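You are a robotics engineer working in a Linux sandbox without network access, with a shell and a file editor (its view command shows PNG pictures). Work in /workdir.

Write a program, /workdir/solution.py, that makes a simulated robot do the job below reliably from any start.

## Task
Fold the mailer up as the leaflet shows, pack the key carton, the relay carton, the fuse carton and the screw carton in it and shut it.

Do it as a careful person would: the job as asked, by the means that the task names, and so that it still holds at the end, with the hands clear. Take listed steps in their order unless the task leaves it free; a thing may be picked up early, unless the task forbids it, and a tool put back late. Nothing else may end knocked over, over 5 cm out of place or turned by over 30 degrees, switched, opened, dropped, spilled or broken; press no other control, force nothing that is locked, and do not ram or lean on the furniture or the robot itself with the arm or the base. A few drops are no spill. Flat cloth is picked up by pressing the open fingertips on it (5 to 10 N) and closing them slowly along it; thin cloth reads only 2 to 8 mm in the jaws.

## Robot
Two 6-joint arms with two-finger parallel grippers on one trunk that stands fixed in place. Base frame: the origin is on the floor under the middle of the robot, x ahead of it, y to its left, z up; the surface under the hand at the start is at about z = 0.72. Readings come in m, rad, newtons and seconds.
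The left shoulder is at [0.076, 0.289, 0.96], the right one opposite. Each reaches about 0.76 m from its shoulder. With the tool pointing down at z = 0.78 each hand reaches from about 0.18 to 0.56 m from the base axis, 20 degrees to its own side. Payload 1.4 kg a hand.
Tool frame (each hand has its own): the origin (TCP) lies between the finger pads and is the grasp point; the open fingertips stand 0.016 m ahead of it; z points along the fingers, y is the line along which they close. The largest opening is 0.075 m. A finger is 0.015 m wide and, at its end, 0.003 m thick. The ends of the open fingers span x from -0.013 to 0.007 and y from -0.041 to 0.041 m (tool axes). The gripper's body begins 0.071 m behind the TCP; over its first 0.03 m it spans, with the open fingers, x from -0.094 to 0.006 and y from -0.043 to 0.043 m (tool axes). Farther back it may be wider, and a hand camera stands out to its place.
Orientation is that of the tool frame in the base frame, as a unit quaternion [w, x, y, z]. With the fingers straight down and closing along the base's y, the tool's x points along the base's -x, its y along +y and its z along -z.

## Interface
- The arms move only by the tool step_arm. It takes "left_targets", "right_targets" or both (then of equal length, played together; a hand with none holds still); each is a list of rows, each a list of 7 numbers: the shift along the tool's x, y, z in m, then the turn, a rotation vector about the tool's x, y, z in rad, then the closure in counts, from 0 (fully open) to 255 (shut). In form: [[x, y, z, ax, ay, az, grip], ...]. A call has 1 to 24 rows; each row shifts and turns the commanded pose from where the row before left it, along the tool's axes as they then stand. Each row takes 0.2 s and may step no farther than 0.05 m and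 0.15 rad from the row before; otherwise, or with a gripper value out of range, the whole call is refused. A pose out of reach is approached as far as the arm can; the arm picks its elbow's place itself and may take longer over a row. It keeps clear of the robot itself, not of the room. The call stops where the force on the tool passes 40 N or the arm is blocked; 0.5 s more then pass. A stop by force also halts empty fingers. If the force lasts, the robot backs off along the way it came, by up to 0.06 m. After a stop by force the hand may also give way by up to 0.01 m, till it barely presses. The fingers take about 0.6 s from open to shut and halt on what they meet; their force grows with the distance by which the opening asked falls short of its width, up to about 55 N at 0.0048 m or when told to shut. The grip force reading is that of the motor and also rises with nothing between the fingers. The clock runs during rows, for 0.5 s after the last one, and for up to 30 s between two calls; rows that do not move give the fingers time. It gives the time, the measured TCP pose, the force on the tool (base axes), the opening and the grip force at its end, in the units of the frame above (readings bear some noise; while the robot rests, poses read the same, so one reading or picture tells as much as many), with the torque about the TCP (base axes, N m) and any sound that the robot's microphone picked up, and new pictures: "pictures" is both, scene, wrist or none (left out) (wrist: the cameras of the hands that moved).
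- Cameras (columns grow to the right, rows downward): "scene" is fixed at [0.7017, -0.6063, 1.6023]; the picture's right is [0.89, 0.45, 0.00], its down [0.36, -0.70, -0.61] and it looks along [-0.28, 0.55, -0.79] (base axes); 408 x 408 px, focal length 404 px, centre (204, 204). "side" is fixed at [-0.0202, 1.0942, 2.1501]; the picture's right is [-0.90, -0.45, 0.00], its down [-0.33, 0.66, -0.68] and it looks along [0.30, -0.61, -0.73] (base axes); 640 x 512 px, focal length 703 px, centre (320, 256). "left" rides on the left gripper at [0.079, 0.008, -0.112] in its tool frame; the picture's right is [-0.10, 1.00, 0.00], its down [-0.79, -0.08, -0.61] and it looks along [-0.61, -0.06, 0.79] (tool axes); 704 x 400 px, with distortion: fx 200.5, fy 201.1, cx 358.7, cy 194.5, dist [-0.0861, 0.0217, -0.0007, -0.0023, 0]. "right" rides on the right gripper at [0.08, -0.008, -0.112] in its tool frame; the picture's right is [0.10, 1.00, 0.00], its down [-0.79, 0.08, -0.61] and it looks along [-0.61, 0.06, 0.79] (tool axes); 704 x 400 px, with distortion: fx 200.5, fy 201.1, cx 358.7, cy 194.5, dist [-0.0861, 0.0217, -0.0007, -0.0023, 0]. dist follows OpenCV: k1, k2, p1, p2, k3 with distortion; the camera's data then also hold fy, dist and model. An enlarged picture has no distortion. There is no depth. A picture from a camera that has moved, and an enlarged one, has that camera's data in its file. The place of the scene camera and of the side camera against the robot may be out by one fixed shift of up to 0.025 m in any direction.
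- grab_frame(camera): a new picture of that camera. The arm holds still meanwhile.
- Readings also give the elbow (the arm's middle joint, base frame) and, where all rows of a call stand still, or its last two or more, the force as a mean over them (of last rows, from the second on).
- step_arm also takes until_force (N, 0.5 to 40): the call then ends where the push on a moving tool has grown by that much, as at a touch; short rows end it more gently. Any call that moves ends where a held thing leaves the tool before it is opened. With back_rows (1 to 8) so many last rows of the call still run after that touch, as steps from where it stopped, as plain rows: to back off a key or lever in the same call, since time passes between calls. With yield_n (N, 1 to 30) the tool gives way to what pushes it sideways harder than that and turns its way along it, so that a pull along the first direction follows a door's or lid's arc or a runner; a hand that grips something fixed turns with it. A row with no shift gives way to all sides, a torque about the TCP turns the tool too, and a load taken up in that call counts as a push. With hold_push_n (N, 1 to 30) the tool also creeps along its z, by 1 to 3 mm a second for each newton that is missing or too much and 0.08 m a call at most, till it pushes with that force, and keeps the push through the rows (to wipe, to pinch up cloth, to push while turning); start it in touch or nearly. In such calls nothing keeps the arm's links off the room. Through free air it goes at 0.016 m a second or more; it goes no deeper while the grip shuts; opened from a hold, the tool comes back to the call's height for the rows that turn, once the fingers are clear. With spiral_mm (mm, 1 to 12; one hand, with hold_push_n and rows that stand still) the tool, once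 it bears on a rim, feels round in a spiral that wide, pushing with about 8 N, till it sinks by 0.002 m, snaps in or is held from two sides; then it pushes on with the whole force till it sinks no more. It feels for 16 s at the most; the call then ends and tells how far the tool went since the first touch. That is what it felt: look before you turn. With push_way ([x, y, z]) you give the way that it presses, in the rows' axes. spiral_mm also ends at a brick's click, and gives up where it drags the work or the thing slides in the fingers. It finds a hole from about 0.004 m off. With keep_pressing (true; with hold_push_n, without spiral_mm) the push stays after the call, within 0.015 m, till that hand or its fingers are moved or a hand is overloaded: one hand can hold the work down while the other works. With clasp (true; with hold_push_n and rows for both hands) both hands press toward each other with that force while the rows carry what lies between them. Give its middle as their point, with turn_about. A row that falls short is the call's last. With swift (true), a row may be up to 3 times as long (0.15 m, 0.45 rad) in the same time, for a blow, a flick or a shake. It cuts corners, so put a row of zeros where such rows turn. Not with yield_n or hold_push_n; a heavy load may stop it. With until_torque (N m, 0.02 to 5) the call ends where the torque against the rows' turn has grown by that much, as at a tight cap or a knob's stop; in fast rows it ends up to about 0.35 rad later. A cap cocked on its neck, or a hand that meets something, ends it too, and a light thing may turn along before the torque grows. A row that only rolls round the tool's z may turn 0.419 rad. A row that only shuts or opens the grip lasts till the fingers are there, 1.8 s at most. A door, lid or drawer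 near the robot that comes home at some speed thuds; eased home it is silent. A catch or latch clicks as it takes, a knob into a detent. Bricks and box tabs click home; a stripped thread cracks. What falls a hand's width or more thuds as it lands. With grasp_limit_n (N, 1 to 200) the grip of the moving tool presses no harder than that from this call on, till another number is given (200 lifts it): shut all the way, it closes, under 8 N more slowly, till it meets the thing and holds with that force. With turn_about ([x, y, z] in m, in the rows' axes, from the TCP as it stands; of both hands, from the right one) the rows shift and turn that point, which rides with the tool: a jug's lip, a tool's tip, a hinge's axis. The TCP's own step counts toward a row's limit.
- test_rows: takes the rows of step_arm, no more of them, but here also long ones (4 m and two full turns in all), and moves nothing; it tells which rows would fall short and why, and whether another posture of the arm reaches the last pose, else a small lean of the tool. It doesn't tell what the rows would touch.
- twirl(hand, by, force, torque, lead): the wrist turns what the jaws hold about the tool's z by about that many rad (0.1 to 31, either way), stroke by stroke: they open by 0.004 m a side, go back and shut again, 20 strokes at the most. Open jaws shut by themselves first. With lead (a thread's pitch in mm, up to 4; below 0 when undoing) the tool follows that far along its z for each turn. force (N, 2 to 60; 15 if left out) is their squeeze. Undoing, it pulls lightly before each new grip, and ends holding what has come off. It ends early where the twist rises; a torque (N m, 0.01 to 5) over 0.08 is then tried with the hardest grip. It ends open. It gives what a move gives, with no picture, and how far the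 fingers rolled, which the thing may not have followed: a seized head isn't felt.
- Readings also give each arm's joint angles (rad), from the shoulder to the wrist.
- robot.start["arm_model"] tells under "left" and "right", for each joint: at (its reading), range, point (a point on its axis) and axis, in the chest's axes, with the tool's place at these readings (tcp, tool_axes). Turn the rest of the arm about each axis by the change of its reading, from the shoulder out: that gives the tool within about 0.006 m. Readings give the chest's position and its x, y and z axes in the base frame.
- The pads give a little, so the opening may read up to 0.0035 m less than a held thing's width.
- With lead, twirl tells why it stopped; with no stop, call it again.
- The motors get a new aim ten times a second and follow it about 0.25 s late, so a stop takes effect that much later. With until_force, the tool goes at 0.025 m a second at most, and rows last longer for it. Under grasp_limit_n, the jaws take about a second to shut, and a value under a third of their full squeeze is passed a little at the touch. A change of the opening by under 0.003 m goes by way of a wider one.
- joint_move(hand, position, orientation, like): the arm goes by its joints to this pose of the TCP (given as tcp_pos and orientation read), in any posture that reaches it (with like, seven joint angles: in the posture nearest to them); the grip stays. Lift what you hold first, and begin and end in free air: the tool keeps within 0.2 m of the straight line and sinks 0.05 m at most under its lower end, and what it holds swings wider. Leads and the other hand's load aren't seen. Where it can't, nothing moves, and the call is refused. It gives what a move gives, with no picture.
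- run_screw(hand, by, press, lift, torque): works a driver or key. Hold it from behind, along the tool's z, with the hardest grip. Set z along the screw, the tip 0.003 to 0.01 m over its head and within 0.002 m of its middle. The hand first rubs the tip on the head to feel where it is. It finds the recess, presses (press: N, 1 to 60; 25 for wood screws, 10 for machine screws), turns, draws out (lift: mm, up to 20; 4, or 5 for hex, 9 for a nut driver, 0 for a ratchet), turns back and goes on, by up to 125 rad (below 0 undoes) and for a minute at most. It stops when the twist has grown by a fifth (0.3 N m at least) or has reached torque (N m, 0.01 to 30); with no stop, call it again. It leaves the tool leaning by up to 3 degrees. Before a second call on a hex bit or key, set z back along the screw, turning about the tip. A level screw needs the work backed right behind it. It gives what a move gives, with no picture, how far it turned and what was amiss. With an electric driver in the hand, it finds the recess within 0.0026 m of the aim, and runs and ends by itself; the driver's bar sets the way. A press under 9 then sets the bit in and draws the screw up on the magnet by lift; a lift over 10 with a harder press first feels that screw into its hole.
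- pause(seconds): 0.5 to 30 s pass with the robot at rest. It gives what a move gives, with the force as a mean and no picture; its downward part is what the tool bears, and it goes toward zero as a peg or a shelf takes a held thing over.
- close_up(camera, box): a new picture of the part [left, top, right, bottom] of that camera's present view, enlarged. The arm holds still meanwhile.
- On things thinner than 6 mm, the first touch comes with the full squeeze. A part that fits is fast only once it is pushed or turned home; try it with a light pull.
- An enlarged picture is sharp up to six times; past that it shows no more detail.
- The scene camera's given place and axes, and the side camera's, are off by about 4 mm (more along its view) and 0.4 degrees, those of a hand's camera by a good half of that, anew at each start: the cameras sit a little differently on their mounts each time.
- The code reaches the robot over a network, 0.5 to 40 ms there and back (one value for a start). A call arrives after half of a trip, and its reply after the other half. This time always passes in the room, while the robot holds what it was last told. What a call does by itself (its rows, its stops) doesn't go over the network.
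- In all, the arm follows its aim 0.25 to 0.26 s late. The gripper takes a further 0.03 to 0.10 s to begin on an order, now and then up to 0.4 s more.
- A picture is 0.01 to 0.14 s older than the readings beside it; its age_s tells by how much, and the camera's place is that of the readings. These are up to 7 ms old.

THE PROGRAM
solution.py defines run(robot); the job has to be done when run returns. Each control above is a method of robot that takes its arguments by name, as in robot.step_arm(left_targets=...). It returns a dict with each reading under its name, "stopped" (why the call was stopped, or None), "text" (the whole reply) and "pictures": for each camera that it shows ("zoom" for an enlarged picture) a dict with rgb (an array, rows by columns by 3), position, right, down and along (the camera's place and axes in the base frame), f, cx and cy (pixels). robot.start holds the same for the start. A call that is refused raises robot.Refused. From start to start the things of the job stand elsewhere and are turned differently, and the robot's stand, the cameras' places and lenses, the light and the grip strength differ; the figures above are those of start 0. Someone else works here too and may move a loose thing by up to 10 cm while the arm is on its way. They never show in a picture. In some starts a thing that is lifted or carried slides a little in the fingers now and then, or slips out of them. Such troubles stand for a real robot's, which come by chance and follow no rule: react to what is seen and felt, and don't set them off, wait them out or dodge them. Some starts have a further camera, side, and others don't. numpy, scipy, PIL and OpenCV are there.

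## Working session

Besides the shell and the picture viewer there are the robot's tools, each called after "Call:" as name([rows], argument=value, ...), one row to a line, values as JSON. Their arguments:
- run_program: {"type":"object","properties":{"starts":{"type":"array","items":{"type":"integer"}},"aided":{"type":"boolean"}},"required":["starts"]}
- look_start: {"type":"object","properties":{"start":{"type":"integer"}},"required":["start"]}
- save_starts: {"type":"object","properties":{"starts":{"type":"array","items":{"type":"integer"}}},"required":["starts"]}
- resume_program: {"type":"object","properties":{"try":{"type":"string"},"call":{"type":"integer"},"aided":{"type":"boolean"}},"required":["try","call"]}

Start 0 reads:
t: 0.0
left_tcp_pos: [0.3219, 0.085, 0.955]
left_orientation: [0.001, 0.003, 1.0, -0.006]
left_force: [-0.2, 0.1, 0.5]
left_torque: [0.01, 0.02, 0.01]
left_finger_gap: 0.0753
left_grasp_force: 0.1
left_joint angles: [0.609, 0.387, 0.0, 1.459, 1.286, 1.562, 0.602]
left_elbow: [0.1596, 0.2305, 1.2066]
right_tcp_pos: [0.3401, -0.1992, 0.9554]
right_orientation: [0.0, 0.0, 1.0, 0.003]
right_force: [-0.3, 0.0, 0.2]
right_torque: [0.01, 0.03, 0.02]
right_finger_gap: 0.0753
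right_grasp_force: 0.1
right_joint angles: [0.297, 0.258, 0.0, 1.63, 1.251, 1.564, 0.298]
right_elbow: [0.1427, -0.2755, 1.2157]
chest position: [0.0001, -0.0001, 0.9601]
chest axes: [[1.0, 0.0, 0.0], [0.0, 1.0, 0.0], [0.0, 0.0, 1.0]]
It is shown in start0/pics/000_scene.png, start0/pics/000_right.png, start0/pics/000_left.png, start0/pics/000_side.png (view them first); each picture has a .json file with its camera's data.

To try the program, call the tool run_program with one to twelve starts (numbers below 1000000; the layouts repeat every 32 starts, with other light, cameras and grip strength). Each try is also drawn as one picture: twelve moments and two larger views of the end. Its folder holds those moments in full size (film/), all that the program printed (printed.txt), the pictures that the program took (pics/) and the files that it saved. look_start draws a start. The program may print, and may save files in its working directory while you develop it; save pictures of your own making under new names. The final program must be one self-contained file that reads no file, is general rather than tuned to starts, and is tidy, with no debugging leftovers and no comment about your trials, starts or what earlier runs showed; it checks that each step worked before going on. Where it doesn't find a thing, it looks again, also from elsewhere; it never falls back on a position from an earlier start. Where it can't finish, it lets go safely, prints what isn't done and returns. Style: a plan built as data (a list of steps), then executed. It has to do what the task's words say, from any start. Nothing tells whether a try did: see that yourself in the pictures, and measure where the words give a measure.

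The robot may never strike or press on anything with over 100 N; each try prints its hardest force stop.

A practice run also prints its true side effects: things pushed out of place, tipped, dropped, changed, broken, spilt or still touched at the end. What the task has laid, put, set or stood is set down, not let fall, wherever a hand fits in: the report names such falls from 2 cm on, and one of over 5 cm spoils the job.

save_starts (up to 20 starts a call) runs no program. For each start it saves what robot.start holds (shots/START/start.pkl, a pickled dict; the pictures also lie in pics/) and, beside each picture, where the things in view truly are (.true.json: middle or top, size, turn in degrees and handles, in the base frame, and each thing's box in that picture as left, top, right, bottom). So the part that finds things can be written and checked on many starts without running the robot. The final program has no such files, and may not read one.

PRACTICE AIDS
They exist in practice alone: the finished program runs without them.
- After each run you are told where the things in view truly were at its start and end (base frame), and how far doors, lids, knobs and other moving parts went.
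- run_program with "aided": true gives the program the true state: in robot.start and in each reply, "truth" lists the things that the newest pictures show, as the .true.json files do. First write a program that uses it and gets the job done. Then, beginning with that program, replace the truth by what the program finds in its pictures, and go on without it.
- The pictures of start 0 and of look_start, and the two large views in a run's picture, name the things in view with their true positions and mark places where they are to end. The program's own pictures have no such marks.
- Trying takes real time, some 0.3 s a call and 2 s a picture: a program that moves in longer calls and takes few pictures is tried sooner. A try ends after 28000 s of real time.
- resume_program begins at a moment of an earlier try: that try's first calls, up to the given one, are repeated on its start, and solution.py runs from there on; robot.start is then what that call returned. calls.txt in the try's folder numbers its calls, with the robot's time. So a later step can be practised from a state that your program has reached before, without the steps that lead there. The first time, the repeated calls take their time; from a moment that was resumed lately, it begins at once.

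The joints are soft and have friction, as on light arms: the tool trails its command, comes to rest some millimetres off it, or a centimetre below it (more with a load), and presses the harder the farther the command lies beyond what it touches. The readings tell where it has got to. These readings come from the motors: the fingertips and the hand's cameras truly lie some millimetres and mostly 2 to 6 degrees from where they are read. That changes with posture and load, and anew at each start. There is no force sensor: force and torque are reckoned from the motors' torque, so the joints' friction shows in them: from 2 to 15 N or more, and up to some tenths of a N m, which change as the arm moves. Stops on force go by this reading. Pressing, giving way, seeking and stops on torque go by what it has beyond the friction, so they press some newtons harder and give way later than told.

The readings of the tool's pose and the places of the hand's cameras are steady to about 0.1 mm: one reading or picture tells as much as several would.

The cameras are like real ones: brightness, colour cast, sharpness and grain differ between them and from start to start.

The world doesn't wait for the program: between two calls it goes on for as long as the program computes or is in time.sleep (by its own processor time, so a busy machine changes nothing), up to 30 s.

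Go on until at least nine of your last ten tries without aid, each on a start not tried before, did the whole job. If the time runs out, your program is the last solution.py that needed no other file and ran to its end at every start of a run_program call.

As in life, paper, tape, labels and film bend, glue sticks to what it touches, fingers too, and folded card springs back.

```bash
cd /workdir; ls -laR . | head -50; nproc; free -g; python3 -c "import cv2, numpy, scipy; print(cv2.__version__, numpy.__version__, scipy.__version__)"
```

```text
.:
total 16
drwxr-xr-x  4 agent agent 4096 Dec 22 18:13 .
drwxr-xr-x 22 root  root  4096 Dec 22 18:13 ..
drwxr-xr-x  2 agent agent 4096 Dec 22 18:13 pics
drwxr-xr-x  3 agent agent 4096 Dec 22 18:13 start0

./pics:
total 8
drwxr-xr-x 2 agent agent 4096 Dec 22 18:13 .
drwxr-xr-x 4 agent agent 4096 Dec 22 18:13 ..

./start0:
total 12
drwxr-xr-x 3 agent agent 4096 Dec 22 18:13 .
drwxr-xr-x 4 agent agent 4096 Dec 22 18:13 ..
drwxr-xr-x 2 agent agent 4096 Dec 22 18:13 pics

./start0/pics:
total 1528
drwxr-xr-x 2 agent agent   4096 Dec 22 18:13 .
drwxr-xr-x 3 agent agent   4096 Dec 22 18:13 ..
-rw-r--r-- 1 agent agent    278 Jan  1  1970 000_left.json
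-rw-r--r-- 1 agent agent 381635 Jan  1  1970 000_left.png
-rw-r--r-- 1 agent agent    277 Jan  1  1970 000_right.json
-rw-r--r-- 1 agent agent 376499 Jan  1  1970 000_right.png
-rw-r--r-- 1 agent agent    198 Jan  1  1970 000_scene.json
-rw-r--r-- 1 agent agent 283547 Jan  1  1970 000_scene.png
-rw-r--r-- 1 agent agent    200 Jan  1  1970 000_side.json
-rw-r--r-- 1 agent agent 488275 Jan  1  1970 000_side.png
2
               total        used        free      shared  buff/cache   available
Mem:               3           0           3           0           0           3
Swap:              0           0           0
4.12.0 2.3.5 1.16.1
```

View /workdir/start0/pics/000_scene.png

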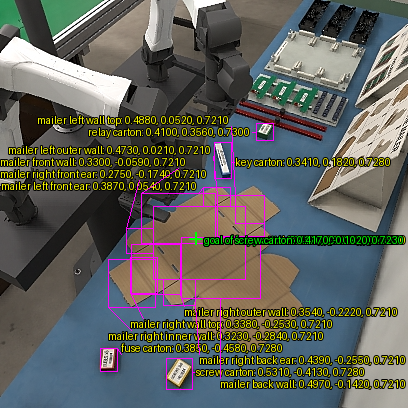

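View /workdir/start0/pics/000_right.png

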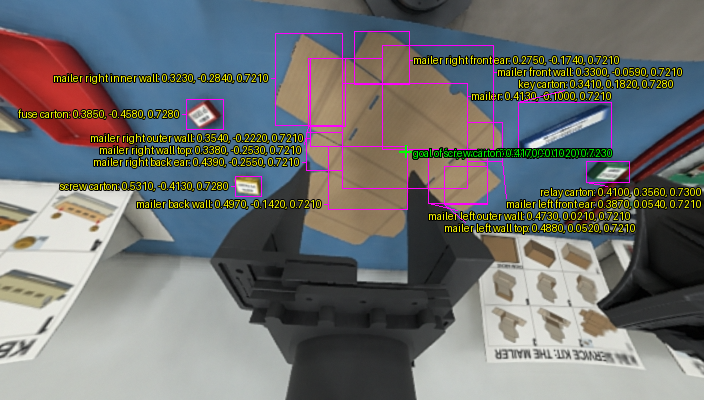

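View /workdir/start0/pics/000_left.png

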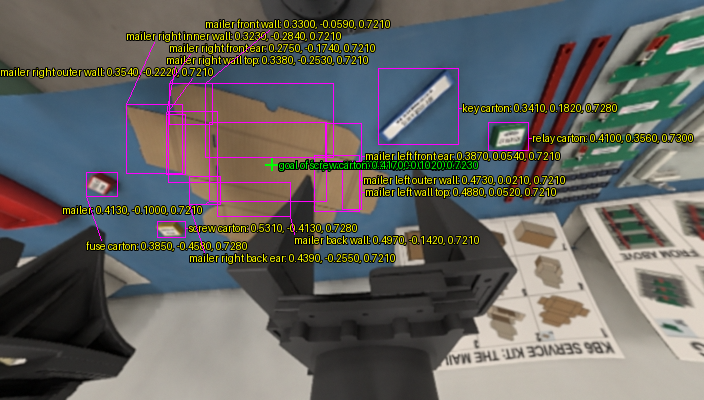

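View /workdir/start0/pics/000_side.png

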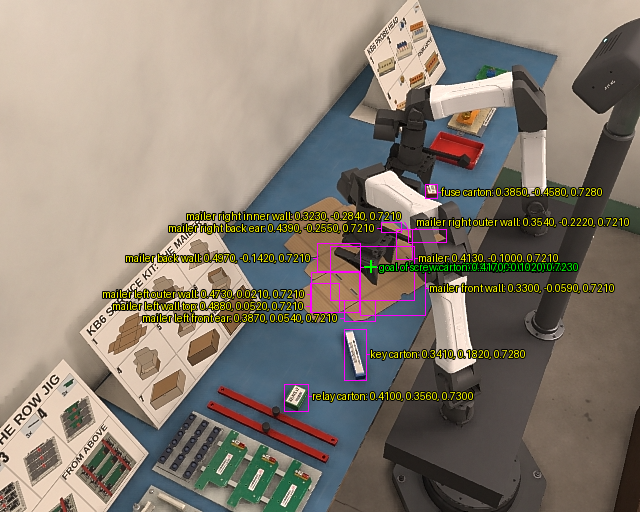

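Call:
save_starts(starts=[0,1,2,3,4,5,6,7,8,9,10,11,12,13,14,15,16,17,18,19])

```text
shots/0: start.pkl, pics/000_scene.true.json, pics/000_right.true.json, pics/000_left.true.json, pics/000_side.true.json
shots/1: start.pkl, pics/000_scene.true.json, pics/000_right.true.json, pics/000_left.true.json, pics/000_side.true.json
shots/2: start.pkl, pics/000_scene.true.json, pics/000_right.true.json, pics/000_left.true.json, pics/000_side.true.json
shots/3: start.pkl, pics/000_scene.true.json, pics/000_right.true.json, pics/000_left.true.json, pics/000_side.true.json
shots/4: start.pkl, pics/000_scene.true.json, pics/000_right.true.json, pics/000_left.true.json, pics/000_side.true.json
shots/5: start.pkl, pics/000_scene.true.json, pics/000_right.true.json, pics/000_left.true.json, pics/000_side.true.json
shots/6: start.pkl, pics/000_scene.true.json, pics/000_right.true.json, pics/000_left.true.json, pics/000_side.true.json
shots/7: start.pkl, pics/000_scene.true.json, pics/000_right.true.json, pics/000_left.true.json, pics/000_side.true.json
shots/8: start.pkl, pics/000_scene.true.json, pics/000_right.true.json, pics/000_left.true.json, pics/000_side.true.json
shots/9: start.pkl, pics/000_scene.true.json, pics/000_right.true.json, pics/000_left.true.json, pics/000_side.true.json
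shots/10: start.pkl, pics/000_scene.true.json, pics/000_right.true.json, pics/000_left.true.json, pics/000_side.true.json
shots/11: start.pkl, pics/000_scene.true.json, pics/000_right.true.json, pics/000_left.true.json, pics/000_side.true.json
shots/12: start.pkl, pics/000_scene.true.json, pics/000_right.true.json, pics/000_left.true.json, pics/000_side.true.json
shots/13: start.pkl, pics/000_scene.true.json, pics/000_right.true.json, pics/000_left.true.json, pics/000_side.true.json
shots/14: start.pkl, pics/000_scene.true.json, pics/000_right.true.json, pics/000_left.true.json, pics/000_side.true.json
shots/15: start.pkl, pics/000_scene.true.json, pics/000_right.true.json, pics/000_left.true.json, pics/000_side.true.json
shots/16: start.pkl, pics/000_scene.true.json, pics/000_right.true.json, pics/000_left.true.json, pics/000_side.true.json
shots/17: start.pkl, pics/000_scene.true.json, pics/000_right.true.json, pics/000_left.true.json, pics/000_side.true.json
shots/18: start.pkl, pics/000_scene.true.json, pics/000_right.true.json, pics/000_left.true.json, pics/000_side.true.json
shots/19: start.pkl, pics/000_scene.true.json, pics/000_right.true.json, pics/000_left.true.json, pics/000_side.true.json
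```

```bash
cd /workdir; cat start0/pics/*.json; ls -R shots | head -40
```

```text
{"position": [0.2422, 0.095, 1.0673], "right": [0.102, 0.9947, -0.0111], "down": [0.7853, -0.0737, 0.6146], "along": [0.6105, -0.0715, -0.7887], "f": 200.5, "cx": 358.7, "cy": 194.5, "fy": 201.1, "dist": [-0.0861, 0.0217, -0.0007, -0.0023, 0], "model": "radial", "age_s": 0.036}{"position": [0.2599, -0.2087, 1.066], "right": [-0.0981, 0.9951, 0.0085], "down": [0.787, 0.0724, 0.6127], "along": [0.6091, 0.0668, -0.7903], "f": 200.5, "cx": 358.7, "cy": 194.5, "fy": 201.1, "dist": [-0.0861, 0.0217, -0.0007, -0.0023, 0], "model": "radial", "age_s": 0.023}{"position": [0.7017, -0.6063, 1.6023], "right": [0.8913, 0.4533, 0.0], "down": [0.3583, -0.7044, -0.6127], "along": [-0.2778, 0.5461, -0.7903], "f": 404.2, "cx": 204.0, "cy": 204.0, "age_s": 0.069}{"position": [-0.0202, 1.0942, 2.1501], "right": [-0.8954, -0.4453, 0.0], "down": [-0.3267, 0.6568, -0.6797], "along": [0.3027, -0.6086, -0.7335], "f": 703.4, "cx": 320.0, "cy": 256.0, "age_s": 0.073}shots:
0
1
10
11
12
13
14
15
16
17
18
19
2
3
4
5
6
7
8
9

shots/0:
pics
start.pkl

shots/0/pics:
000_left.json
000_left.png
000_left.true.json
000_right.json
000_right.png
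000_right.true.json
000_scene.json
000_scene.png
000_scene.true.json
000_side.json
000_side.png
000_side.true.json
```

Call:
save_starts(starts=[20,21,22,23,24,25,26,27,28,29,30,31])

```text
shots/20: start.pkl, pics/000_scene.true.json, pics/000_right.true.json, pics/000_left.true.json, pics/000_side.true.json
shots/21: start.pkl, pics/000_scene.true.json, pics/000_right.true.json, pics/000_left.true.json, pics/000_side.true.json
shots/22: start.pkl, pics/000_scene.true.json, pics/000_right.true.json, pics/000_left.true.json, pics/000_side.true.json
shots/23: start.pkl, pics/000_scene.true.json, pics/000_right.true.json, pics/000_left.true.json, pics/000_side.true.json
shots/24: start.pkl, pics/000_scene.true.json, pics/000_right.true.json, pics/000_left.true.json, pics/000_side.true.json
shots/25: start.pkl, pics/000_scene.true.json, pics/000_right.true.json, pics/000_left.true.json, pics/000_side.true.json
shots/26: start.pkl, pics/000_scene.true.json, pics/000_right.true.json, pics/000_left.true.json, pics/000_side.true.json
shots/27: start.pkl, pics/000_scene.true.json, pics/000_right.true.json, pics/000_left.true.json, pics/000_side.true.json
shots/28: start.pkl, pics/000_scene.true.json, pics/000_right.true.json, pics/000_left.true.json, pics/000_side.true.json
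shots/29: start.pkl, pics/000_scene.true.json, pics/000_right.true.json, pics/000_left.true.json, pics/000_side.true.json
shots/30: start.pkl, pics/000_scene.true.json, pics/000_right.true.json, pics/000_left.true.json, pics/000_side.true.json
shots/31: start.pkl, pics/000_scene.true.json, pics/000_right.true.json, pics/000_left.true.json, pics/000_side.true.json
```

```bash
cd /workdir; cat shots/0/pics/000_scene.true.json; echo; python3 -c "
import pickle
d=pickle.load(open('shots/0/start.pkl','rb'))
for k,v in d.items():
    if k=='pictures':
        for c,p in v.items(): print(c,{a:(b if a!='rgb' else b.shape) for a,b in p.items()})
    else: print(k,':',v)
"
```

```text
{"time_s": 0.0, "things": [{"name": "mailer", "centre": [0.413, -0.1, 0.721], "size": [0.206, 0.123, 0.003], "yaw": -116.0, "tilt": 0, "foot_top_z": [0.72, 0.723], "box": [153, 206, 245, 279]}, {"name": "key carton", "centre": [0.341, 0.182, 0.728], "size": [0.138, 0.024, 0.016], "yaw": -53.0, "tilt": 0, "foot_top_z": [0.72, 0.736], "box": [214, 142, 231, 178]}, {"name": "mailer inside", "top": [0.417, -0.102, 0.723], "size": [0.162, 0.096], "yaw": -116.0}, {"name": "relay carton", "centre": [0.41, 0.356, 0.73], "size": [0.05, 0.036, 0.021], "yaw": -89.0, "tilt": 0, "foot_top_z": [0.72, 0.741], "box": [256, 123, 273, 140]}, {"name": "fuse carton", "centre": [0.385, -0.458, 0.728], "size": [0.042, 0.03, 0.016], "yaw": 119.0, "tilt": 0, "foot_top_z": [0.72, 0.736], "box": [100, 348, 117, 371]}, {"name": "screw carton", "centre": [0.531, -0.413, 0.728], "size": [0.046, 0.034, 0.016], "yaw": 86.0, "tilt": 0, "foot_top_z": [0.72, 0.736], "box": [166, 358, 192, 389]}, {"name": "mailer right outer wall", "centre": [0.354, -0.222, 0.721], "moves": "turns", "axis": [-0.9, 0.44, 0.0], "pivot": [0.368, -0.193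, 0.721], "now": 0.0, "shut_open": [90.0, 0.0], "box": [131, 244, 180, 294]}, {"name": "mailer right wall top", "centre": [0.338, -0.253, 0.721], "moves": "turns", "axis": [-0.9, 0.44, 0.0], "pivot": [0.34, -0.25, 0.721], "now": 0.0, "shut_open": [90.0, 0.0], "box": [130, 257, 157, 293]}, {"name": "mailer left front ear", "centre": [0.387, 0.054, 0.721], "handles": [[0.401, 0.072, 0.721]], "moves": "turns", "axis": [0.9, -0.44, 0.0], "pivot": [0.373, 0.031, 0.721], "now": -0.0, "shut_open": [90.0, 0.0], "box": [203, 187, 230, 206]}, {"name": "mailer right front ear", "centre": [0.275, -0.174, 0.721], "handles": [[0.269, -0.196, 0.721]], "moves": "turns", "axis": [-0.9, 0.44, 0.0], "pivot": [0.285, -0.149, 0.721], "now": -0.0, "shut_open": [90.0, 0.0], "box": [126, 228, 153, 253]}, {"name": "mailer right inner wall", "centre": [0.323, -0.284, 0.721], "handles": [[0.313, -0.304, 0.721]], "moves": "turns", "axis": [-0.9, 0.44, 0.0], "pivot": [0.337, -0.256, 0.721], "now": 0.0, "shut_open": [90.0, 0.0], "box": [108, 259, 155, 307]}, {"name": "mailer right back ear", "centre": [0.439, -0.255, 0.721], "handles": [[0.426, -0.273, 0.721]], "moves": "turns", "axis": [-0.9, 0.44, 0.0], "pivot": [0.453, -0.231, 0.721], "now": 0.0, "shut_open": [90.0, 0.0], "box": [163, 279, 195, 305]}, {"name": "mailer front wall", "centre": [0.33, -0.059, 0.721], "moves": "turns", "axis": [0.44, 0.9, 0.0], "pivot": [0.358, -0.073, 0.721], "now": 0.0, "shut_open": [90.0, 0.0], "box": [141, 193, 215, 243]}, {"name": "mailer left outer wall", "centre": [0.473, 0.021, 0.721], "moves": "turns", "axis": [0.9, -0.44, 0.0], "pivot": [0.459, -0.008, 0.721], "now": 0.0, "shut_open": [90.0, 0.0], "box": [217, 195, 264, 236]}, {"name": "mailer left wall top", "centre": [0.488, 0.052, 0.721], "moves": "turns",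 "axis": [0.9, -0.44, 0.0], "pivot": [0.487, 0.049, 0.721], "now": 0.0, "shut_open": [90.0, 0.0], "box": [235, 195, 264, 223]}, {"name": "mailer back wall", "centre": [0.497, -0.142, 0.721], "moves": "turns", "axis": [-0.44, -0.9, 0.0], "pivot": [0.469, -0.128, 0.721], "now": -0.0, "shut_open": [90.0, 0.0], "box": [181, 237, 260, 298]}]}
stopped : None
text : t: 0.0
left_tcp_pos: [0.3219, 0.085, 0.955]
left_orientation: [0.001, 0.003, 1.0, -0.006]
left_force: [-0.2, 0.1, 0.5]
left_torque: [0.01, 0.02, 0.01]
left_finger_gap: 0.0753
left_grasp_force: 0.1
left_joint angles: [0.609, 0.387, 0.0, 1.459, 1.286, 1.562, 0.602]
left_elbow: [0.1596, 0.2305, 1.2066]
right_tcp_pos: [0.3401, -0.1992, 0.9554]
right_orientation: [0.0, 0.0, 1.0, 0.003]
right_force: [-0.3, 0.0, 0.2]
right_torque: [0.01, 0.03, 0.02]
right_finger_gap: 0.0753
right_grasp_force: 0.1
right_joint angles: [0.297, 0.258, 0.0, 1.63, 1.251, 1.564, 0.298]
right_elbow: [0.1427, -0.2755, 1.2157]
chest position: [0.0001, -0.0001, 0.9601]
chest axes: [[1.0, 0.0, 0.0], [0.0, 1.0, 0.0], [0.0, 0.0, 1.0]]
t : 0.0
left_tcp_pos : [0.3219, 0.085, 0.955]
left_orientation : [0.001, 0.003, 1.0, -0.006]
left_force : [-0.2, 0.1, 0.5]
left_torque : [0.01, 0.02, 0.01]
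left_finger_gap : 0.0753
left_grasp_force : 0.1
left_joint angles : [0.609, 0.387, 0.0, 1.459, 1.286, 1.562, 0.602]
left_elbow : [0.1596, 0.2305, 1.2066]
right_tcp_pos : [0.3401, -0.1992, 0.9554]
right_orientation : [0.0, 0.0, 1.0, 0.003]
right_force : [-0.3, 0.0, 0.2]
right_torque : [0.01, 0.03, 0.02]
right_finger_gap : 0.0753
right_grasp_force : 0.1
right_joint angles : [0.297, 0.258, 0.0, 1.63, 1.251, 1.564, 0.298]
right_elbow : [0.1427, -0.2755, 1.2157]
chest position : [0.0001, -0.0001, 0.9601]
chest axes : [[1.0, 0.0, 0.0], [0.0, 1.0, 0.0], [0.0, 0.0, 1.0]]
scene {'position': array([ 0.7017, -0.6063,  1.6023]), 'right': array([0.8913, 0.4533, 0.    ]), 'down': array([ 0.3583, -0.7044, -0.6127]), 'along': array([-0.2778,  0.5461, -0.7903]), 'f': 404.2, 'cx': 204.0, 'cy': 204.0, 'age_s': 0.069, 'rgb': (408, 408, 3)}
right {'position': array([ 0.2599, -0.2087,  1.066 ]), 'right': array([-0.0981,  0.9951,  0.0085]), 'down': array([0.787 , 0.0724, 0.6127]), 'along': array([ 0.6091,  0.0668, -0.7903]), 'f': 200.5, 'cx': 358.7, 'cy': 194.5, 'fy': 201.1, 'dist': array([-0.0861,  0.0217, -0.0007, -0.0023,  0.    ]), 'model': 'radial', 'age_s': 0.023, 'rgb': (400, 704, 3)}
left {'position': array([0.2422, 0.095 , 1.0673]), 'right': array([ 0.102 ,  0.9947, -0.0111]), 'down': array([ 0.7853, -0.0737,  0.6146]), 'along': array([ 0.6105, -0.0715, -0.7887]), 'f': 200.5, 'cx': 358.7, 'cy': 194.5, 'fy': 201.1, 'dist': array([-0.0861,  0.0217, -0.0007, -0.0023,  0.    ]), 'model': 'radial', 'age_s': 0.036, 'rgb': (400, 704, 3)}
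side {'position': array([-0.0202,  1.0942,  2.1501]), 'right': array([-0.8954, -0.4453,  0.    ]), 'down': array([-0.3267,  0.6568, -0.6797]), 'along': array([ 0.3027, -0.6086, -0.7335]), 'f': 703.4, 'cx': 320.0, 'cy': 256.0, 'age_s': 0.073, 'rgb': (512, 640, 3)}
arm_model : {'left': {'at': [0.60877, 0.38764, 0.0, 1.45857, 1.28648, 1.5619, 0.60301], 'range': [[-2.58309, 3.01942], [-1.53589, 2.05949], [0.0, 0.0], [0.03491, 3.05433], [-1.53589, 1.53589], [0.03491, 3.10669], [-2.05949, 2.05949]], 'point': [[0.06, 0.3, -0.0409], [0.0764, 0.2885, 0.0], [0.0764, 0.2885, 0.0], [0.1583, 0.2315, 0.2444], [0.365, 0.0873, 0.2355], [0.398, 0.0644, 0.1619], [0.3657, 0.0865, 0.1262]], 'axis': [[0.0, 0.0, -1.0], [0.5719, 0.8203, 0.0], [0.0, 0.0, 0.0], [0.5719, 0.8203, 0.0], [0.5719, 0.8203, 0.0], [0.8203, -0.5719, 0.0089], [-0.0021, 0.0124, 0.9999]], 'slides': [False, False, False, False, False, False, False], 'tcp': [0.3219, 0.0851, -0.0049], 'tool_axes': [[-1.0, 0.0059, -0.0022], [0.0059, 0.9999, -0.0124], [0.0021, -0.0124, -0.9999]]}, 'right': {'at': [0.2974, 0.25866, 0.0, 1.62961, 1.25105, 1.56347, 0.29758], 'range': [[-2.58309, 3.01942], [-1.53589, 2.05949], [0.0, 0.0], [0.03491, 3.05433], [-1.53589, 1.53589], [0.03491, 3.10669], [-2.05949, 2.05949]], 'point': [[0.06, -0.3, -0.0409], [0.0791, -0.2941, 0.0], [0.0791, -0.2941, 0.0], [0.1437, -0.2743, 0.2552], [0.3841, -0.2007, 0.2357], [0.4221, -0.1891, 0.1618], [0.3843, -0.2004, 0.1264]], 'axis': [[0.0, 0.0, 1.0], [-0.293, 0.9561, 0.0], [0.0, 0.0, 0.0], [-0.293, 0.9561, 0.0], [-0.293, 0.9561, 0.0], [-0.9561, -0.293, -0.0021], [-0.0001, 0.0076, -1.0]], 'slides': [False, False, False, False, False, False, False], 'tcp': [0.3403, -0.1994, -0.0046], 'tool_axes': [[-1.0, 0.0003, 0.0001], [0.0003, 1.0, 0.0076], [-0.0001, 0.0076, -1.0]]}}
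```

```bash
cd /workdir; mkdir -p dev v; cat > dev/summ.py <<'E'
import json,glob,pickle,numpy as np
for s in range(32):
    th={}
    for f in glob.glob(f'shots/{s}/pics/*.true.json'):
        for t in json.load(open(f))['things']: th[t['name']]=t
    d=pickle.load(open(f'shots/{s}/start.pkl','rb'))
    o=f"{s:2d} side={'side' in d} "
    for n in ['mailer','key carton','relay carton','fuse carton','screw carton']:
        t=th.get(n)
        o+=f"{n[:3]} ({t['centre'][0]:.3f},{t['centre'][1]:.3f},{t['yaw']:.0f}) " if t else f'{n[:3]} none '
    print(o, th['mailer']['foot_top_z'])
    if s in (0,1,2):
        for n,t in th.items(): print('   ',{k:v for k,v in t.items() if k!='box'})
E
python3 dev/summ.py
```

```text
 0 side=False mai (0.413,-0.100,-116) key (0.341,0.182,-53) rel (0.410,0.356,-89) fus (0.385,-0.458,119) scr (0.531,-0.413,86)  [0.72, 0.723]
    {'name': 'mailer', 'centre': [0.413, -0.1, 0.721], 'size': [0.206, 0.123, 0.003], 'yaw': -116.0, 'tilt': 0, 'foot_top_z': [0.72, 0.723]}
    {'name': 'key carton', 'centre': [0.341, 0.182, 0.728], 'size': [0.138, 0.024, 0.016], 'yaw': -53.0, 'tilt': 0, 'foot_top_z': [0.72, 0.736]}
    {'name': 'mailer inside', 'top': [0.417, -0.102, 0.723], 'size': [0.162, 0.096], 'yaw': -116.0}
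    {'name': 'relay carton', 'centre': [0.41, 0.356, 0.73], 'size': [0.05, 0.036, 0.021], 'yaw': -89.0, 'tilt': 0, 'foot_top_z': [0.72, 0.741]}
    {'name': 'fuse carton', 'centre': [0.385, -0.458, 0.728], 'size': [0.042, 0.03, 0.016], 'yaw': 119.0, 'tilt': 0, 'foot_top_z': [0.72, 0.736]}
    {'name': 'screw carton', 'centre': [0.531, -0.413, 0.728], 'size': [0.046, 0.034, 0.016], 'yaw': 86.0, 'tilt': 0, 'foot_top_z': [0.72, 0.736]}
    {'name': 'mailer right outer wall', 'centre': [0.354, -0.222, 0.721], 'moves': 'turns', 'axis': [-0.9, 0.44, 0.0], 'pivot': [0.368, -0.193, 0.721], 'now': 0.0, 'shut_open': [90.0, 0.0]}
    {'name': 'mailer right wall top', 'centre': [0.338, -0.253, 0.721], 'moves': 'turns', 'axis': [-0.9, 0.44, 0.0], 'pivot': [0.34, -0.25, 0.721], 'now': 0.0, 'shut_open': [90.0, 0.0]}
    {'name': 'mailer left front ear', 'centre': [0.387, 0.054, 0.721], 'handles': [[0.401, 0.072, 0.721]], 'moves': 'turns', 'axis': [0.9, -0.44, 0.0], 'pivot': [0.373, 0.031, 0.721], 'now': -0.0, 'shut_open': [90.0, 0.0]}
    {'name': 'mailer right front ear', 'centre': [0.275, -0.174, 0.721], 'handles': [[0.269, -0.196, 0.721]], 'moves': 'turns', 'axis': [-0.9, 0.44, 0.0], 'pivot': [0.285, -0.149, 0.721], 'now': -0.0, 'shut_open': [90.0, 0.0]}
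    {'name': 'mailer right inner wall', 'centre': [0.323, -0.284, 0.721], 'handles': [[0.313, -0.304, 0.721]], 'moves': 'turns', 'axis': [-0.9, 0.44, 0.0], 'pivot': [0.337, -0.256, 0.721], 'now': 0.0, 'shut_open': [90.0, 0.0]}
    {'name': 'mailer right back ear', 'centre': [0.439, -0.255, 0.721], 'handles': [[0.426, -0.273, 0.721]], 'moves': 'turns', 'axis': [-0.9, 0.44, 0.0], 'pivot': [0.453, -0.231, 0.721], 'now': 0.0, 'shut_open': [90.0, 0.0]}
    {'name': 'mailer front wall', 'centre': [0.33, -0.059, 0.721], 'moves': 'turns', 'axis': [0.44, 0.9, 0.0], 'pivot': [0.358, -0.073, 0.721], 'now': 0.0, 'shut_open': [90.0, 0.0]}
    {'name': 'mailer left outer wall', 'centre': [0.473, 0.021, 0.721], 'moves': 'turns', 'axis': [0.9, -0.44, 0.0], 'pivot': [0.459, -0.008, 0.721], 'now': 0.0, 'shut_open': [90.0, 0.0]}
    {'name': 'mailer left wall top', 'centre': [0.488, 0.052, 0.721], 'moves': 'turns', 'axis': [0.9, -0.44, 0.0], 'pivot': [0.487, 0.049, 0.721], 'now': 0.0, 'shut_open': [90.0, 0.0]}
    {'name': 'mailer back wall', 'centre': [0.497, -0.142, 0.721], 'moves': 'turns', 'axis': [-0.44, -0.9, 0.0], 'pivot': [0.469, -0.128, 0.721], 'now': -0.0, 'shut_open': [90.0, 0.0]}
 1 side=False mai (0.371,-0.068,26) key (0.300,0.309,-125) rel (0.448,0.264,140) fus (0.485,-0.236,113) scr (0.416,-0.372,98)  [0.72, 0.723]
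    {'name': 'mailer', 'centre': [0.371, -0.068, 0.721], 'size': [0.206, 0.123, 0.003], 'yaw': 26.0, 'tilt': 0, 'foot_top_z': [0.72, 0.723]}
    {'name': 'key carton', 'centre': [0.3, 0.309, 0.728], 'size': [0.138, 0.024, 0.016], 'yaw': -125.0, 'tilt': 0, 'foot_top_z': [0.72, 0.736]}
    {'name': 'mailer inside', 'top': [0.37, -0.064, 0.723], 'size': [0.162, 0.096], 'yaw': 26.0}
    {'name': 'relay carton', 'centre': [0.448, 0.264, 0.73], 'size': [0.05, 0.036, 0.021], 'yaw': 140.0, 'tilt': 0, 'foot_top_z': [0.72, 0.741]}
    {'name': 'fuse carton', 'centre': [0.485, -0.236, 0.728], 'size': [0.042, 0.03, 0.016], 'yaw': 113.0, 'tilt': 0, 'foot_top_z': [0.72, 0.736]}
    {'name': 'screw carton', 'centre': [0.416, -0.372, 0.728], 'size': [0.046, 0.034, 0.016], 'yaw': 98.0, 'tilt': 0, 'foot_top_z': [0.72, 0.736]}
    {'name': 'mailer left outer wall', 'centre': [0.25, -0.126, 0.721], 'moves': 'turns', 'axis': [-0.43, 0.9, 0.0], 'pivot': [0.278, -0.113, 0.721], 'now': 0.0, 'shut_open': [90.0, 0.0]}
    {'name': 'mailer left front ear', 'centre': [0.296, -0.206, 0.721], 'handles': [[0.275, -0.212, 0.721]], 'moves': 'turns', 'axis': [-0.43, 0.9, 0.0], 'pivot': [0.322, -0.196, 0.721], 'now': -0.0, 'shut_open': [90.0, 0.0]}
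    {'name': 'mailer left wall top', 'centre': [0.218, -0.142, 0.721], 'moves': 'turns', 'axis': [-0.43, 0.9, 0.0], 'pivot': [0.222, -0.14, 0.721], 'now': 0.0, 'shut_open': [90.0, 0.0]}
    {'name': 'mailer front wall', 'centre': [0.412, -0.152, 0.721], 'moves': 'turns', 'axis': [-0.9, -0.43, 0.0], 'pivot': [0.398, -0.124, 0.721], 'now': 0.0, 'shut_open': [90.0, 0.0]}
    {'name': 'mailer left inner wall', 'centre': [0.187, -0.156, 0.721], 'handles': [[0.166, -0.166, 0.721]], 'moves': 'turns', 'axis': [-0.43, 0.9, 0.0], 'pivot': [0.215, -0.143, 0.721], 'now': 0.0, 'shut_open': [90.0, 0.0]}
    {'name': 'mailer left back ear', 'centre': [0.217, -0.04, 0.721], 'handles': [[0.199, -0.054, 0.721]], 'moves': 'turns', 'axis': [-0.43, 0.9, 0.0], 'pivot': [0.241, -0.027, 0.721], 'now': 0.0, 'shut_open': [90.0, 0.0]}
    {'name': 'mailer lid', 'centre': [0.292, 0.098, 0.721], 'moves': 'turns', 'axis': [0.9, 0.43, 0.0], 'pivot': [0.318, 0.044, 0.721], 'now': -0.0, 'shut_open': [90.0, 0.0]}
    {'name': 'mailer back wall', 'centre': [0.331, 0.016, 0.721], 'moves': 'turns', 'axis': [0.9, 0.43, 0.0], 'pivot': [0.345, -0.013, 0.721], 'now': -0.0, 'shut_open': [90.0, 0.0]}
    {'name': 'mailer right lid wing', 'centre': [0.395, 0.149, 0.721], 'handles': [[0.41, 0.17, 0.721]], 'moves': 'turns', 'axis': [0.43, -0.9, 0.0], 'pivot': [0.375, 0.137, 0.721], 'now': 0.0, 'shut_open': [90.0, 0.0]}
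    {'name': 'mailer tuck flap', 'centre': [0.254, 0.177, 0.721], 'handles': [[0.245, 0.195, 0.721]], 'moves': 'turns', 'axis': [0.9, 0.43, 0.0], 'pivot': [0.266, 0.152, 0.721], 'now': -0.0, 'shut_open': [90.0, 0.0]}
 2 side=False mai (0.378,0.018,-111) key (0.356,0.396,75) rel (0.433,0.379,-93) fus (0.554,-0.282,-125) scr (0.263,-0.300,67)  [0.72, 0.723]
    {'name': 'mailer', 'centre': [0.378, 0.018, 0.721], 'size': [0.206, 0.123, 0.003], 'yaw': -111.0, 'tilt': 0, 'foot_top_z': [0.72, 0.723]}
    {'name': 'key carton', 'centre': [0.356, 0.396, 0.728], 'size': [0.138, 0.024, 0.016], 'yaw': 75.0, 'tilt': 0, 'foot_top_z': [0.72, 0.736]}
    {'name': 'mailer inside', 'top': [0.382, 0.017, 0.723], 'size': [0.162, 0.096], 'yaw': -111.0}
    {'name': 'relay carton', 'centre': [0.433, 0.379, 0.73], 'size': [0.05, 0.036, 0.021], 'yaw': -93.0, 'tilt': 0, 'foot_top_z': [0.72, 0.741]}
    {'name': 'fuse carton', 'centre': [0.554, -0.282, 0.728], 'size': [0.042, 0.03, 0.016], 'yaw': -125.0, 'tilt': 0, 'foot_top_z': [0.72, 0.736]}
    {'name': 'screw carton', 'centre': [0.263, -0.3, 0.728], 'size': [0.046, 0.034, 0.016], 'yaw': 67.0, 'tilt': 0, 'foot_top_z': [0.72, 0.736]}
    {'name': 'mailer left front ear', 'centre': [0.339, 0.171, 0.721], 'handles': [[0.351, 0.19, 0.721]], 'moves': 'turns', 'axis': [0.93, -0.37, 0.0], 'pivot': [0.327, 0.146, 0.721], 'now': -0.0, 'shut_open': [90.0, 0.0]}
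    {'name': 'mailer right back ear', 'centre': [0.417, -0.134, 0.721], 'handles': [[0.405, -0.153, 0.721]], 'moves': 'turns', 'axis': [-0.93, 0.37, 0.0], 'pivot': [0.428, -0.109, 0.721], 'now': 0.0, 'shut_open': [90.0, 0.0]}
    {'name': 'mailer right outer wall', 'centre': [0.328, -0.107, 0.721], 'moves': 'turns', 'axis': [-0.93, 0.37, 0.0], 'pivot': [0.34, -0.078, 0.721], 'now': 0.0, 'shut_open': [90.0, 0.0]}
    {'name': 'mailer right wall top', 'centre': [0.316, -0.14, 0.721], 'moves': 'turns', 'axis': [-0.93, 0.37, 0.0], 'pivot': [0.317, -0.136, 0.721], 'now': 0.0, 'shut_open': [90.0, 0.0]}
    {'name': 'mailer left outer wall', 'centre': [0.427, 0.144, 0.721], 'moves': 'turns', 'axis': [0.93, -0.37, 0.0], 'pivot': [0.416, 0.115, 0.721], 'now': 0.0, 'shut_open': [90.0, 0.0]}
    {'name': 'mailer right inner wall', 'centre': [0.303, -0.172, 0.721], 'handles': [[0.295, -0.193, 0.721]], 'moves': 'turns', 'axis': [-0.93, 0.37, 0.0], 'pivot': [0.314, -0.143, 0.721], 'now': 0.0, 'shut_open': [90.0, 0.0]}
    {'name': 'mailer left wall top', 'centre': [0.44, 0.177, 0.721], 'moves': 'turns', 'axis': [0.93, -0.37, 0.0], 'pivot': [0.439, 0.173, 0.721], 'now': 0.0, 'shut_open': [90.0, 0.0]}
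    {'name': 'mailer left inner wall', 'centre': [0.453, 0.208, 0.721], 'handles': [[0.461, 0.23, 0.721]], 'moves': 'turns', 'axis': [0.93, -0.37, 0.0], 'pivot': [0.441, 0.18, 0.721], 'now': 0.0, 'shut_open': [90.0, 0.0]}
    {'name': 'mailer front wall', 'centre': [0.291, 0.052, 0.721], 'moves': 'turns', 'axis': [0.37, 0.93, 0.0], 'pivot': [0.321, 0.041, 0.721], 'now': 0.0, 'shut_open': [90.0, 0.0]}
    {'name': 'mailer right lid wing', 'centre': [0.508, -0.157, 0.721], 'handles': [[0.512, -0.183, 0.721]], 'moves': 'turns', 'axis': [-0.93, 0.37, 0.0], 'pivot': [0.514, -0.134, 0.721], 'now': 0.0, 'shut_open': [90.0, 0.0]}
 3 side=False mai (0.421,-0.014,-101) key (0.454,0.414,159) rel (0.420,0.281,-128) fus (0.438,-0.319,115) scr (0.549,-0.362,-89)  [0.72, 0.723]
 4 side=False mai (0.416,-0.079,-95) key (0.417,0.318,-143) rel (0.530,0.238,-26) fus (0.547,-0.324,35) scr (0.354,-0.480,-142)  [0.72, 0.723]
 5 side=False mai (0.450,-0.071,13) key (0.309,0.294,22) rel (0.504,0.346,106) fus (0.380,-0.411,61) scr (0.438,-0.315,-149)  [0.72, 0.723]
 6 side=False mai (0.478,0.012,-132) key (0.561,0.252,180) rel (0.445,0.270,63) fus (0.384,-0.325,-68) scr (0.448,-0.250,-49)  [0.72, 0.723]
 7 side=False mai (0.376,-0.102,-134) key (0.401,0.208,-137) rel (0.229,0.207,-106) fus (0.340,-0.528,-3) scr (0.334,-0.367,134)  [0.72, 0.723]
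 8 side=False mai (0.404,-0.093,-116) key (0.381,0.209,-159) rel (0.285,0.107,-124) fus (0.358,-0.458,35) scr (0.452,-0.430,23)  [0.72, 0.723]
 9 side=False mai (0.409,0.007,-70) key (0.542,0.422,176) rel (0.501,0.269,-124) fus (0.354,-0.376,100) scr (0.357,-0.265,-111)  [0.72, 0.723]
10 side=False mai (0.415,-0.019,-94) key (0.373,0.353,-39) rel (0.602,0.263,-55) fus (0.545,-0.371,-46) scr (0.380,-0.424,-112)  [0.72, 0.723]
11 side=False mai (0.312,-0.054,-87) key (0.425,0.284,-48) rel (0.312,0.328,-141) fus (0.194,-0.284,-58) scr (0.458,-0.278,-100)  [0.72, 0.723]
12 side=False mai (0.471,-0.148,-122) key (0.496,0.143,-125) rel (0.604,0.156,-108) fus (0.513,-0.479,66) scr (0.486,-0.406,-165)  [0.72, 0.723]
13 side=False mai (0.430,-0.064,-120) key (0.421,0.237,179) rel (0.447,0.384,56) fus (0.406,-0.322,-26) scr (0.342,-0.473,38)  [0.72, 0.723]
14 side=False mai (0.447,0.011,-122) key (0.450,0.291,-67) rel (0.344,0.449,-92) fus (0.516,-0.300,78) scr (0.293,-0.396,-24)  [0.72, 0.723]
15 side=False mai (0.357,-0.035,-78) key (0.498,0.245,-33) rel (0.553,0.352,73) fus (0.618,-0.274,-126) scr (0.532,-0.245,-4)  [0.72, 0.723]
16 side=False mai (0.346,-0.036,-97) key (0.437,0.283,-136) rel (0.386,0.440,-121) fus (0.222,-0.281,85) scr (0.350,-0.352,46)  [0.72, 0.723]
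17 side=False mai (0.330,0.034,-76) key (0.226,0.393,-128) rel (0.368,0.312,15) fus (0.271,-0.353,94) scr (0.394,-0.310,10)  [0.72, 0.723]
18 side=False mai (0.308,-0.212,-132) key (0.381,0.232,-131) rel (0.352,0.069,161) fus (0.233,-0.535,101) scr (0.265,-0.446,13)  [0.72, 0.723]
19 side=False mai (0.339,-0.033,-102) key (0.485,0.213,-36) rel (0.337,0.259,22) fus (0.282,-0.428,-152) scr (0.415,-0.309,166)  [0.72, 0.723]
20 side=False mai (0.415,-0.109,-95) key (0.508,0.243,-76) rel (0.382,0.231,-84) fus (0.470,-0.378,-160) scr (0.551,-0.341,103)  [0.72, 0.723]
21 side=False mai (0.422,-0.002,-82) key (0.500,0.276,86) rel (0.599,0.249,66) fus (0.357,-0.466,-148) scr (0.562,-0.324,14)  [0.72, 0.723]
22 side=False mai (0.328,-0.035,-109) key (0.324,0.315,-84) rel (0.470,0.214,-179) fus (0.320,-0.379,5) scr (0.441,-0.327,173)  [0.72, 0.723]
23 side=False mai (0.384,-0.185,-110) key (0.434,0.208,2) rel (0.483,0.127,-94) fus (0.299,-0.467,-60) scr (0.480,-0.444,113)  [0.72, 0.723]
24 side=False mai (0.310,0.035,-117) key (0.337,0.386,-5) rel (0.296,0.287,67) fus (0.255,-0.370,136) scr (0.275,-0.276,-2)  [0.72, 0.723]
25 side=False mai (0.407,0.008,-116) key (0.372,0.345,-117) rel (0.558,0.313,-175) fus (0.379,-0.254,-26) scr (0.494,-0.337,-73)  [0.72, 0.723]
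26 side=False mai (0.355,0.025,-106) key (0.499,0.452,132) rel (0.342,0.319,-81) fus (0.426,-0.242,-170) scr (0.311,-0.264,-131)  [0.72, 0.723]
27 side=False mai (0.419,-0.052,-100) key (0.485,0.297,101) rel (0.398,0.259,90) fus (0.338,-0.397,-48) scr (0.555,-0.352,-123)  [0.72, 0.723]
28 side=False mai (0.373,-0.120,-91) key (0.305,0.154,-101) rel (0.500,0.094,-6) fus (0.466,-0.332,-17) scr (0.334,-0.416,-169)  [0.72, 0.723]
29 side=False mai (0.379,-0.306,-109) key (0.363,0.286,148) rel (0.222,0.209,162) fus (0.329,-0.036,135) scr (0.231,-0.270,50)  [0.72, 0.723]
30 side=False mai (0.455,-0.141,12) key (0.440,0.340,25) rel (0.248,0.287,-4) fus (0.397,-0.369,-143) scr (0.254,-0.314,-155)  [0.72, 0.723]
31 side=False mai (0.407,0.000,-122) key (0.276,0.223,-45) rel (0.402,0.260,-152) fus (0.230,-0.289,-128) scr (0.379,-0.490,-132)  [0.72, 0.723]
```

```bash
cd /workdir; python3 -c "
import pickle,cv2,numpy as np
ims=[]
for s in range(12):
    d=pickle.load(open(f'shots/{s}/start.pkl','rb'))
    ims.append(d['scene']['rgb'])
g=np.vstack([np.hstack(ims[i*4:i*4+4]) for i in range(3)])
cv2.imwrite('v/a.png',g[:,:,::-1])
d=pickle.load(open(f'shots/0/start.pkl','rb'))
cv2.imwrite('v/b.png',cv2.resize(d['right']['rgb'],None,fx=2,fy=2,interpolation=cv2.INTER_CUBIC)[:,:,::-1])
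"
```

```text
Traceback (most recent call last):
  File "<string>", line 6, in <module>
    ims.append(d['scene']['rgb'])
               ~^^^^^^^^^
KeyError: 'scene'
```

View /workdir/v/a.png

```text
The path /workdir/v/a.png does not exist. Please provide a valid path.
```

View /workdir/v/b.png

```text
The path /workdir/v/b.png does not exist. Please provide a valid path.
```

```bash
cd /workdir; python3 -c "
import pickle,cv2,numpy as np
ims=[]
for s in range(32):
    d=pickle.load(open(f'shots/{s}/start.pkl','rb'))
    print(s,list(d['pictures']),d['pictures']['scene']['position'],d['pictures']['scene']['f'],d['pictures']['scene']['rgb'].shape,d['left_tcp_pos'],d['right_tcp_pos'],d['chest position'])
    ims.append(d['pictures']['scene']['rgb'])
g=np.vstack([np.hstack(ims[i*4:i*4+4]) for i in range(3)])
cv2.imwrite('v/a.png',g[:,:,::-1])
d=pickle.load(open(f'shots/0/start.pkl','rb'))
cv2.imwrite('v/b.png',cv2.resize(d['pictures']['right']['rgb'],None,fx=2,fy=2,interpolation=cv2.INTER_CUBIC)[:,:,::-1])
"
```

```text
0 ['scene', 'right', 'left', 'side'] [ 0.7017 -0.6063  1.6023] 404.2 (408, 408, 3) [0.3219, 0.085, 0.955] [0.3401, -0.1992, 0.9554] [0.0001, -0.0001, 0.9601]
1 ['scene', 'right', 'left', 'side'] [ 2.6300e-02 -9.0000e-04  1.4607e+00] 158.3 (408, 408, 3) [0.3143, 0.1171, 0.9933] [0.3068, -0.1325, 0.9559] [-0.0001, 0.0, 0.96]
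2 ['scene', 'right', 'left', 'side'] [0.1585 0.671  1.6301] 356.8 (408, 408, 3) [0.3637, 0.1518, 0.9315] [0.3724, -0.1277, 0.9316] [0.0, -0.0001, 0.9601]
3 ['scene', 'right', 'left', 'side'] [-0.1091  0.7074  1.3975] 307.2 (408, 408, 3) [0.2984, 0.1529, 0.9738] [0.2641, -0.4674, 1.0166] [0.0, -0.0002, 0.9599]
4 ['scene', 'right', 'left', 'side'] [0.2568 0.8206 1.4521] 396.6 (408, 408, 3) [0.2719, 0.0389, 0.9788] [0.2786, -0.1805, 1.0242] [-0.0002, -0.0001, 0.9599]
5 ['scene', 'right', 'left', 'side'] [0.0142 0.7573 1.3569] 437.9 (408, 408, 3) [0.3118, 0.1129, 0.9935] [0.3888, -0.2123, 0.9322] [0.0, -0.0001, 0.9599]
6 ['scene', 'right', 'left', 'side'] [0.3643 0.8567 1.3762] 374.5 (408, 408, 3) [0.2639, 0.4626, 0.9703] [0.3155, -0.1052, 0.962] [0.0001, 0.0001, 0.96]
7 ['scene', 'right', 'left', 'side'] [0.4283 0.7272 1.4817] 422.3 (408, 408, 3) [0.2743, 0.0147, 0.965] [0.3076, -0.2817, 0.9319] [0.0, 0.0001, 0.9601]
8 ['scene', 'right', 'left', 'side'] [-0.1089  0.8557  2.2009] 560.5 (408, 408, 3) [0.2743, 0.0043, 0.9341] [0.309, -0.3041, 0.9746] [-0.0001, 0.0002, 0.9601]
9 ['scene', 'right', 'left', 'side'] [0.6513 0.8819 1.386 ] 407.6 (408, 408, 3) [0.2599, 0.4692, 0.9603] [0.3098, -0.1256, 0.9674] [0.0001, -0.0001, 0.96]
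10 ['scene', 'right', 'left', 'side'] [0.1099 0.9521 1.7299] 560.5 (408, 408, 3) [0.2635, 0.0694, 0.971] [0.3505, -0.1812, 0.9321] [0.0, -0.0001, 0.96]
11 ['scene', 'right', 'left', 'side'] [-0.0411  0.7958  1.3907] 345.4 (408, 408, 3) [0.3118, 0.1242, 0.9846] [0.3777, -0.1963, 0.9317] [-0.0, -0.0, 0.96]
12 ['scene', 'right', 'left', 'side'] [ 0.5826 -0.8494  1.4167] 448.9 (408, 408, 3) [0.3015, 0.3993, 0.9772] [0.3133, -0.2418, 0.9325] [-0.0, -0.0001, 0.96]
13 ['scene', 'right', 'left', 'side'] [0.6725 0.7741 1.5046] 343.2 (408, 408, 3) [0.3265, 0.0716, 0.9334] [0.3016, -0.1435, 0.9859] [-0.0, -0.0001, 0.9598]
14 ['scene', 'right', 'left', 'side'] [0.0702 0.7912 1.9683] 467.4 (408, 408, 3) [0.3149, 0.1085, 0.9859] [0.2994, -0.1488, 0.9737] [-0.0, -0.0001, 0.96]
15 ['scene', 'right', 'left', 'side'] [0.1914 0.8118 1.5078] 452.2 (408, 408, 3) [0.3653, 0.1414, 0.932] [0.3306, -0.5296, 0.9309] [-0.0, -0.0, 0.9598]
16 ['scene', 'right', 'left', 'side'] [0.0264 0.8487 1.3676] 405.9 (408, 408, 3) [0.2572, 0.0847, 0.9998] [0.3708, -0.1359, 0.933] [0.0002, 0.0, 0.9599]
17 ['scene', 'right', 'left', 'side'] [0.1091 0.7988 1.4935] 382.9 (408, 408, 3) [0.3416, 0.1973, 0.9626] [0.3721, -0.1315, 0.9317] [-0.0002, -0.0, 0.9599]
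18 ['scene', 'right', 'left', 'side'] [ 0.5787 -0.3132  1.7943] 312.2 (408, 408, 3) [0.2741, -0.0028, 0.9339] [0.3237, -0.3392, 0.9952] [0.0, 0.0, 0.9599]
19 ['scene', 'right', 'left', 'side'] [0.1367 0.8174 1.3841] 449.1 (408, 408, 3) [0.259, 0.0858, 0.9957] [0.322, -0.2291, 0.9993] [0.0, -0.0, 0.96]
20 ['scene', 'right', 'left', 'side'] [0.2501 0.8195 1.4405] 376.3 (408, 408, 3) [0.2727, 0.0387, 0.9982] [0.233, -0.4944, 0.9949] [-0.0002, -0.0001, 0.96]
21 ['scene', 'right', 'left', 'side'] [0.2404 0.8214 1.3779] 375.9 (408, 408, 3) [0.3249, 0.0835, 0.9319] [0.3086, -0.5453, 0.9549] [-0.0002, -0.0, 0.9601]
22 ['scene', 'right', 'left', 'side'] [-0.2146  0.8979  1.5532] 529.8 (408, 408, 3) [0.2679, 0.0626, 1.0055] [0.34, -0.2017, 0.9805] [-0.0001, 0.0, 0.96]
23 ['scene', 'right', 'left', 'side'] [0.6273 0.6122 1.624 ] 337.5 (408, 408, 3) [0.3064, 0.3767, 0.9535] [0.2845, -0.3062, 0.9896] [0.0, -0.0, 0.9601]
24 ['scene', 'right', 'left', 'side'] [-0.0438  0.7747  1.4732] 325.3 (408, 408, 3) [0.3906, 0.2408, 0.9318] [0.3692, -0.1379, 0.9319] [0.0003, -0.0, 0.9598]
25 ['scene', 'right', 'left', 'side'] [-0.6988  1.5628  1.9568] 560.5 (408, 408, 3) [0.3684, 0.1381, 0.9319] [0.3585, -0.1633, 0.9528] [0.0, -0.0001, 0.96]
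26 ['scene', 'right', 'left', 'side'] [0.0371 0.861  1.3798] 327.7 (408, 408, 3) [0.358, 0.1696, 0.9323] [0.3108, -0.1214, 0.9525] [-0.0001, 0.0, 0.96]
27 ['scene', 'right', 'left', 'side'] [0.7183 1.0077 1.6775] 547.6 (408, 408, 3) [0.281, 0.4408, 0.9853] [0.3506, -0.1817, 0.9319] [0.0002, -0.0, 0.9598]
28 ['scene', 'right', 'left', 'side'] [0.5311 0.6924 1.5335] 410.6 (408, 408, 3) [0.2744, 0.0076, 0.9671] [0.3202, -0.2305, 0.9888] [-0.0001, -0.0002, 0.9601]
29 ['scene', 'right', 'left', 'side'] [0.5543 0.496  1.6844] 352.1 (408, 408, 3) [0.2709, 0.0143, 0.9674] [0.2954, -0.261, 0.9524] [-0.0001, -0.0001, 0.96]
30 ['scene', 'right', 'left', 'side'] [ 0.0066 -0.7525  1.3697] 472.3 (408, 408, 3) [0.3232, 0.0905, 0.9329] [0.3819, -0.2245, 0.9512] [-0.0, -0.0, 0.9602]
31 ['scene', 'right', 'left', 'side'] [-0.2779  1.0776  2.0108] 560.5 (408, 408, 3) [0.3094, 0.1274, 1.0009] [0.2906, -0.1639, 1.0204] [0.0, -0.0001, 0.9601]
```

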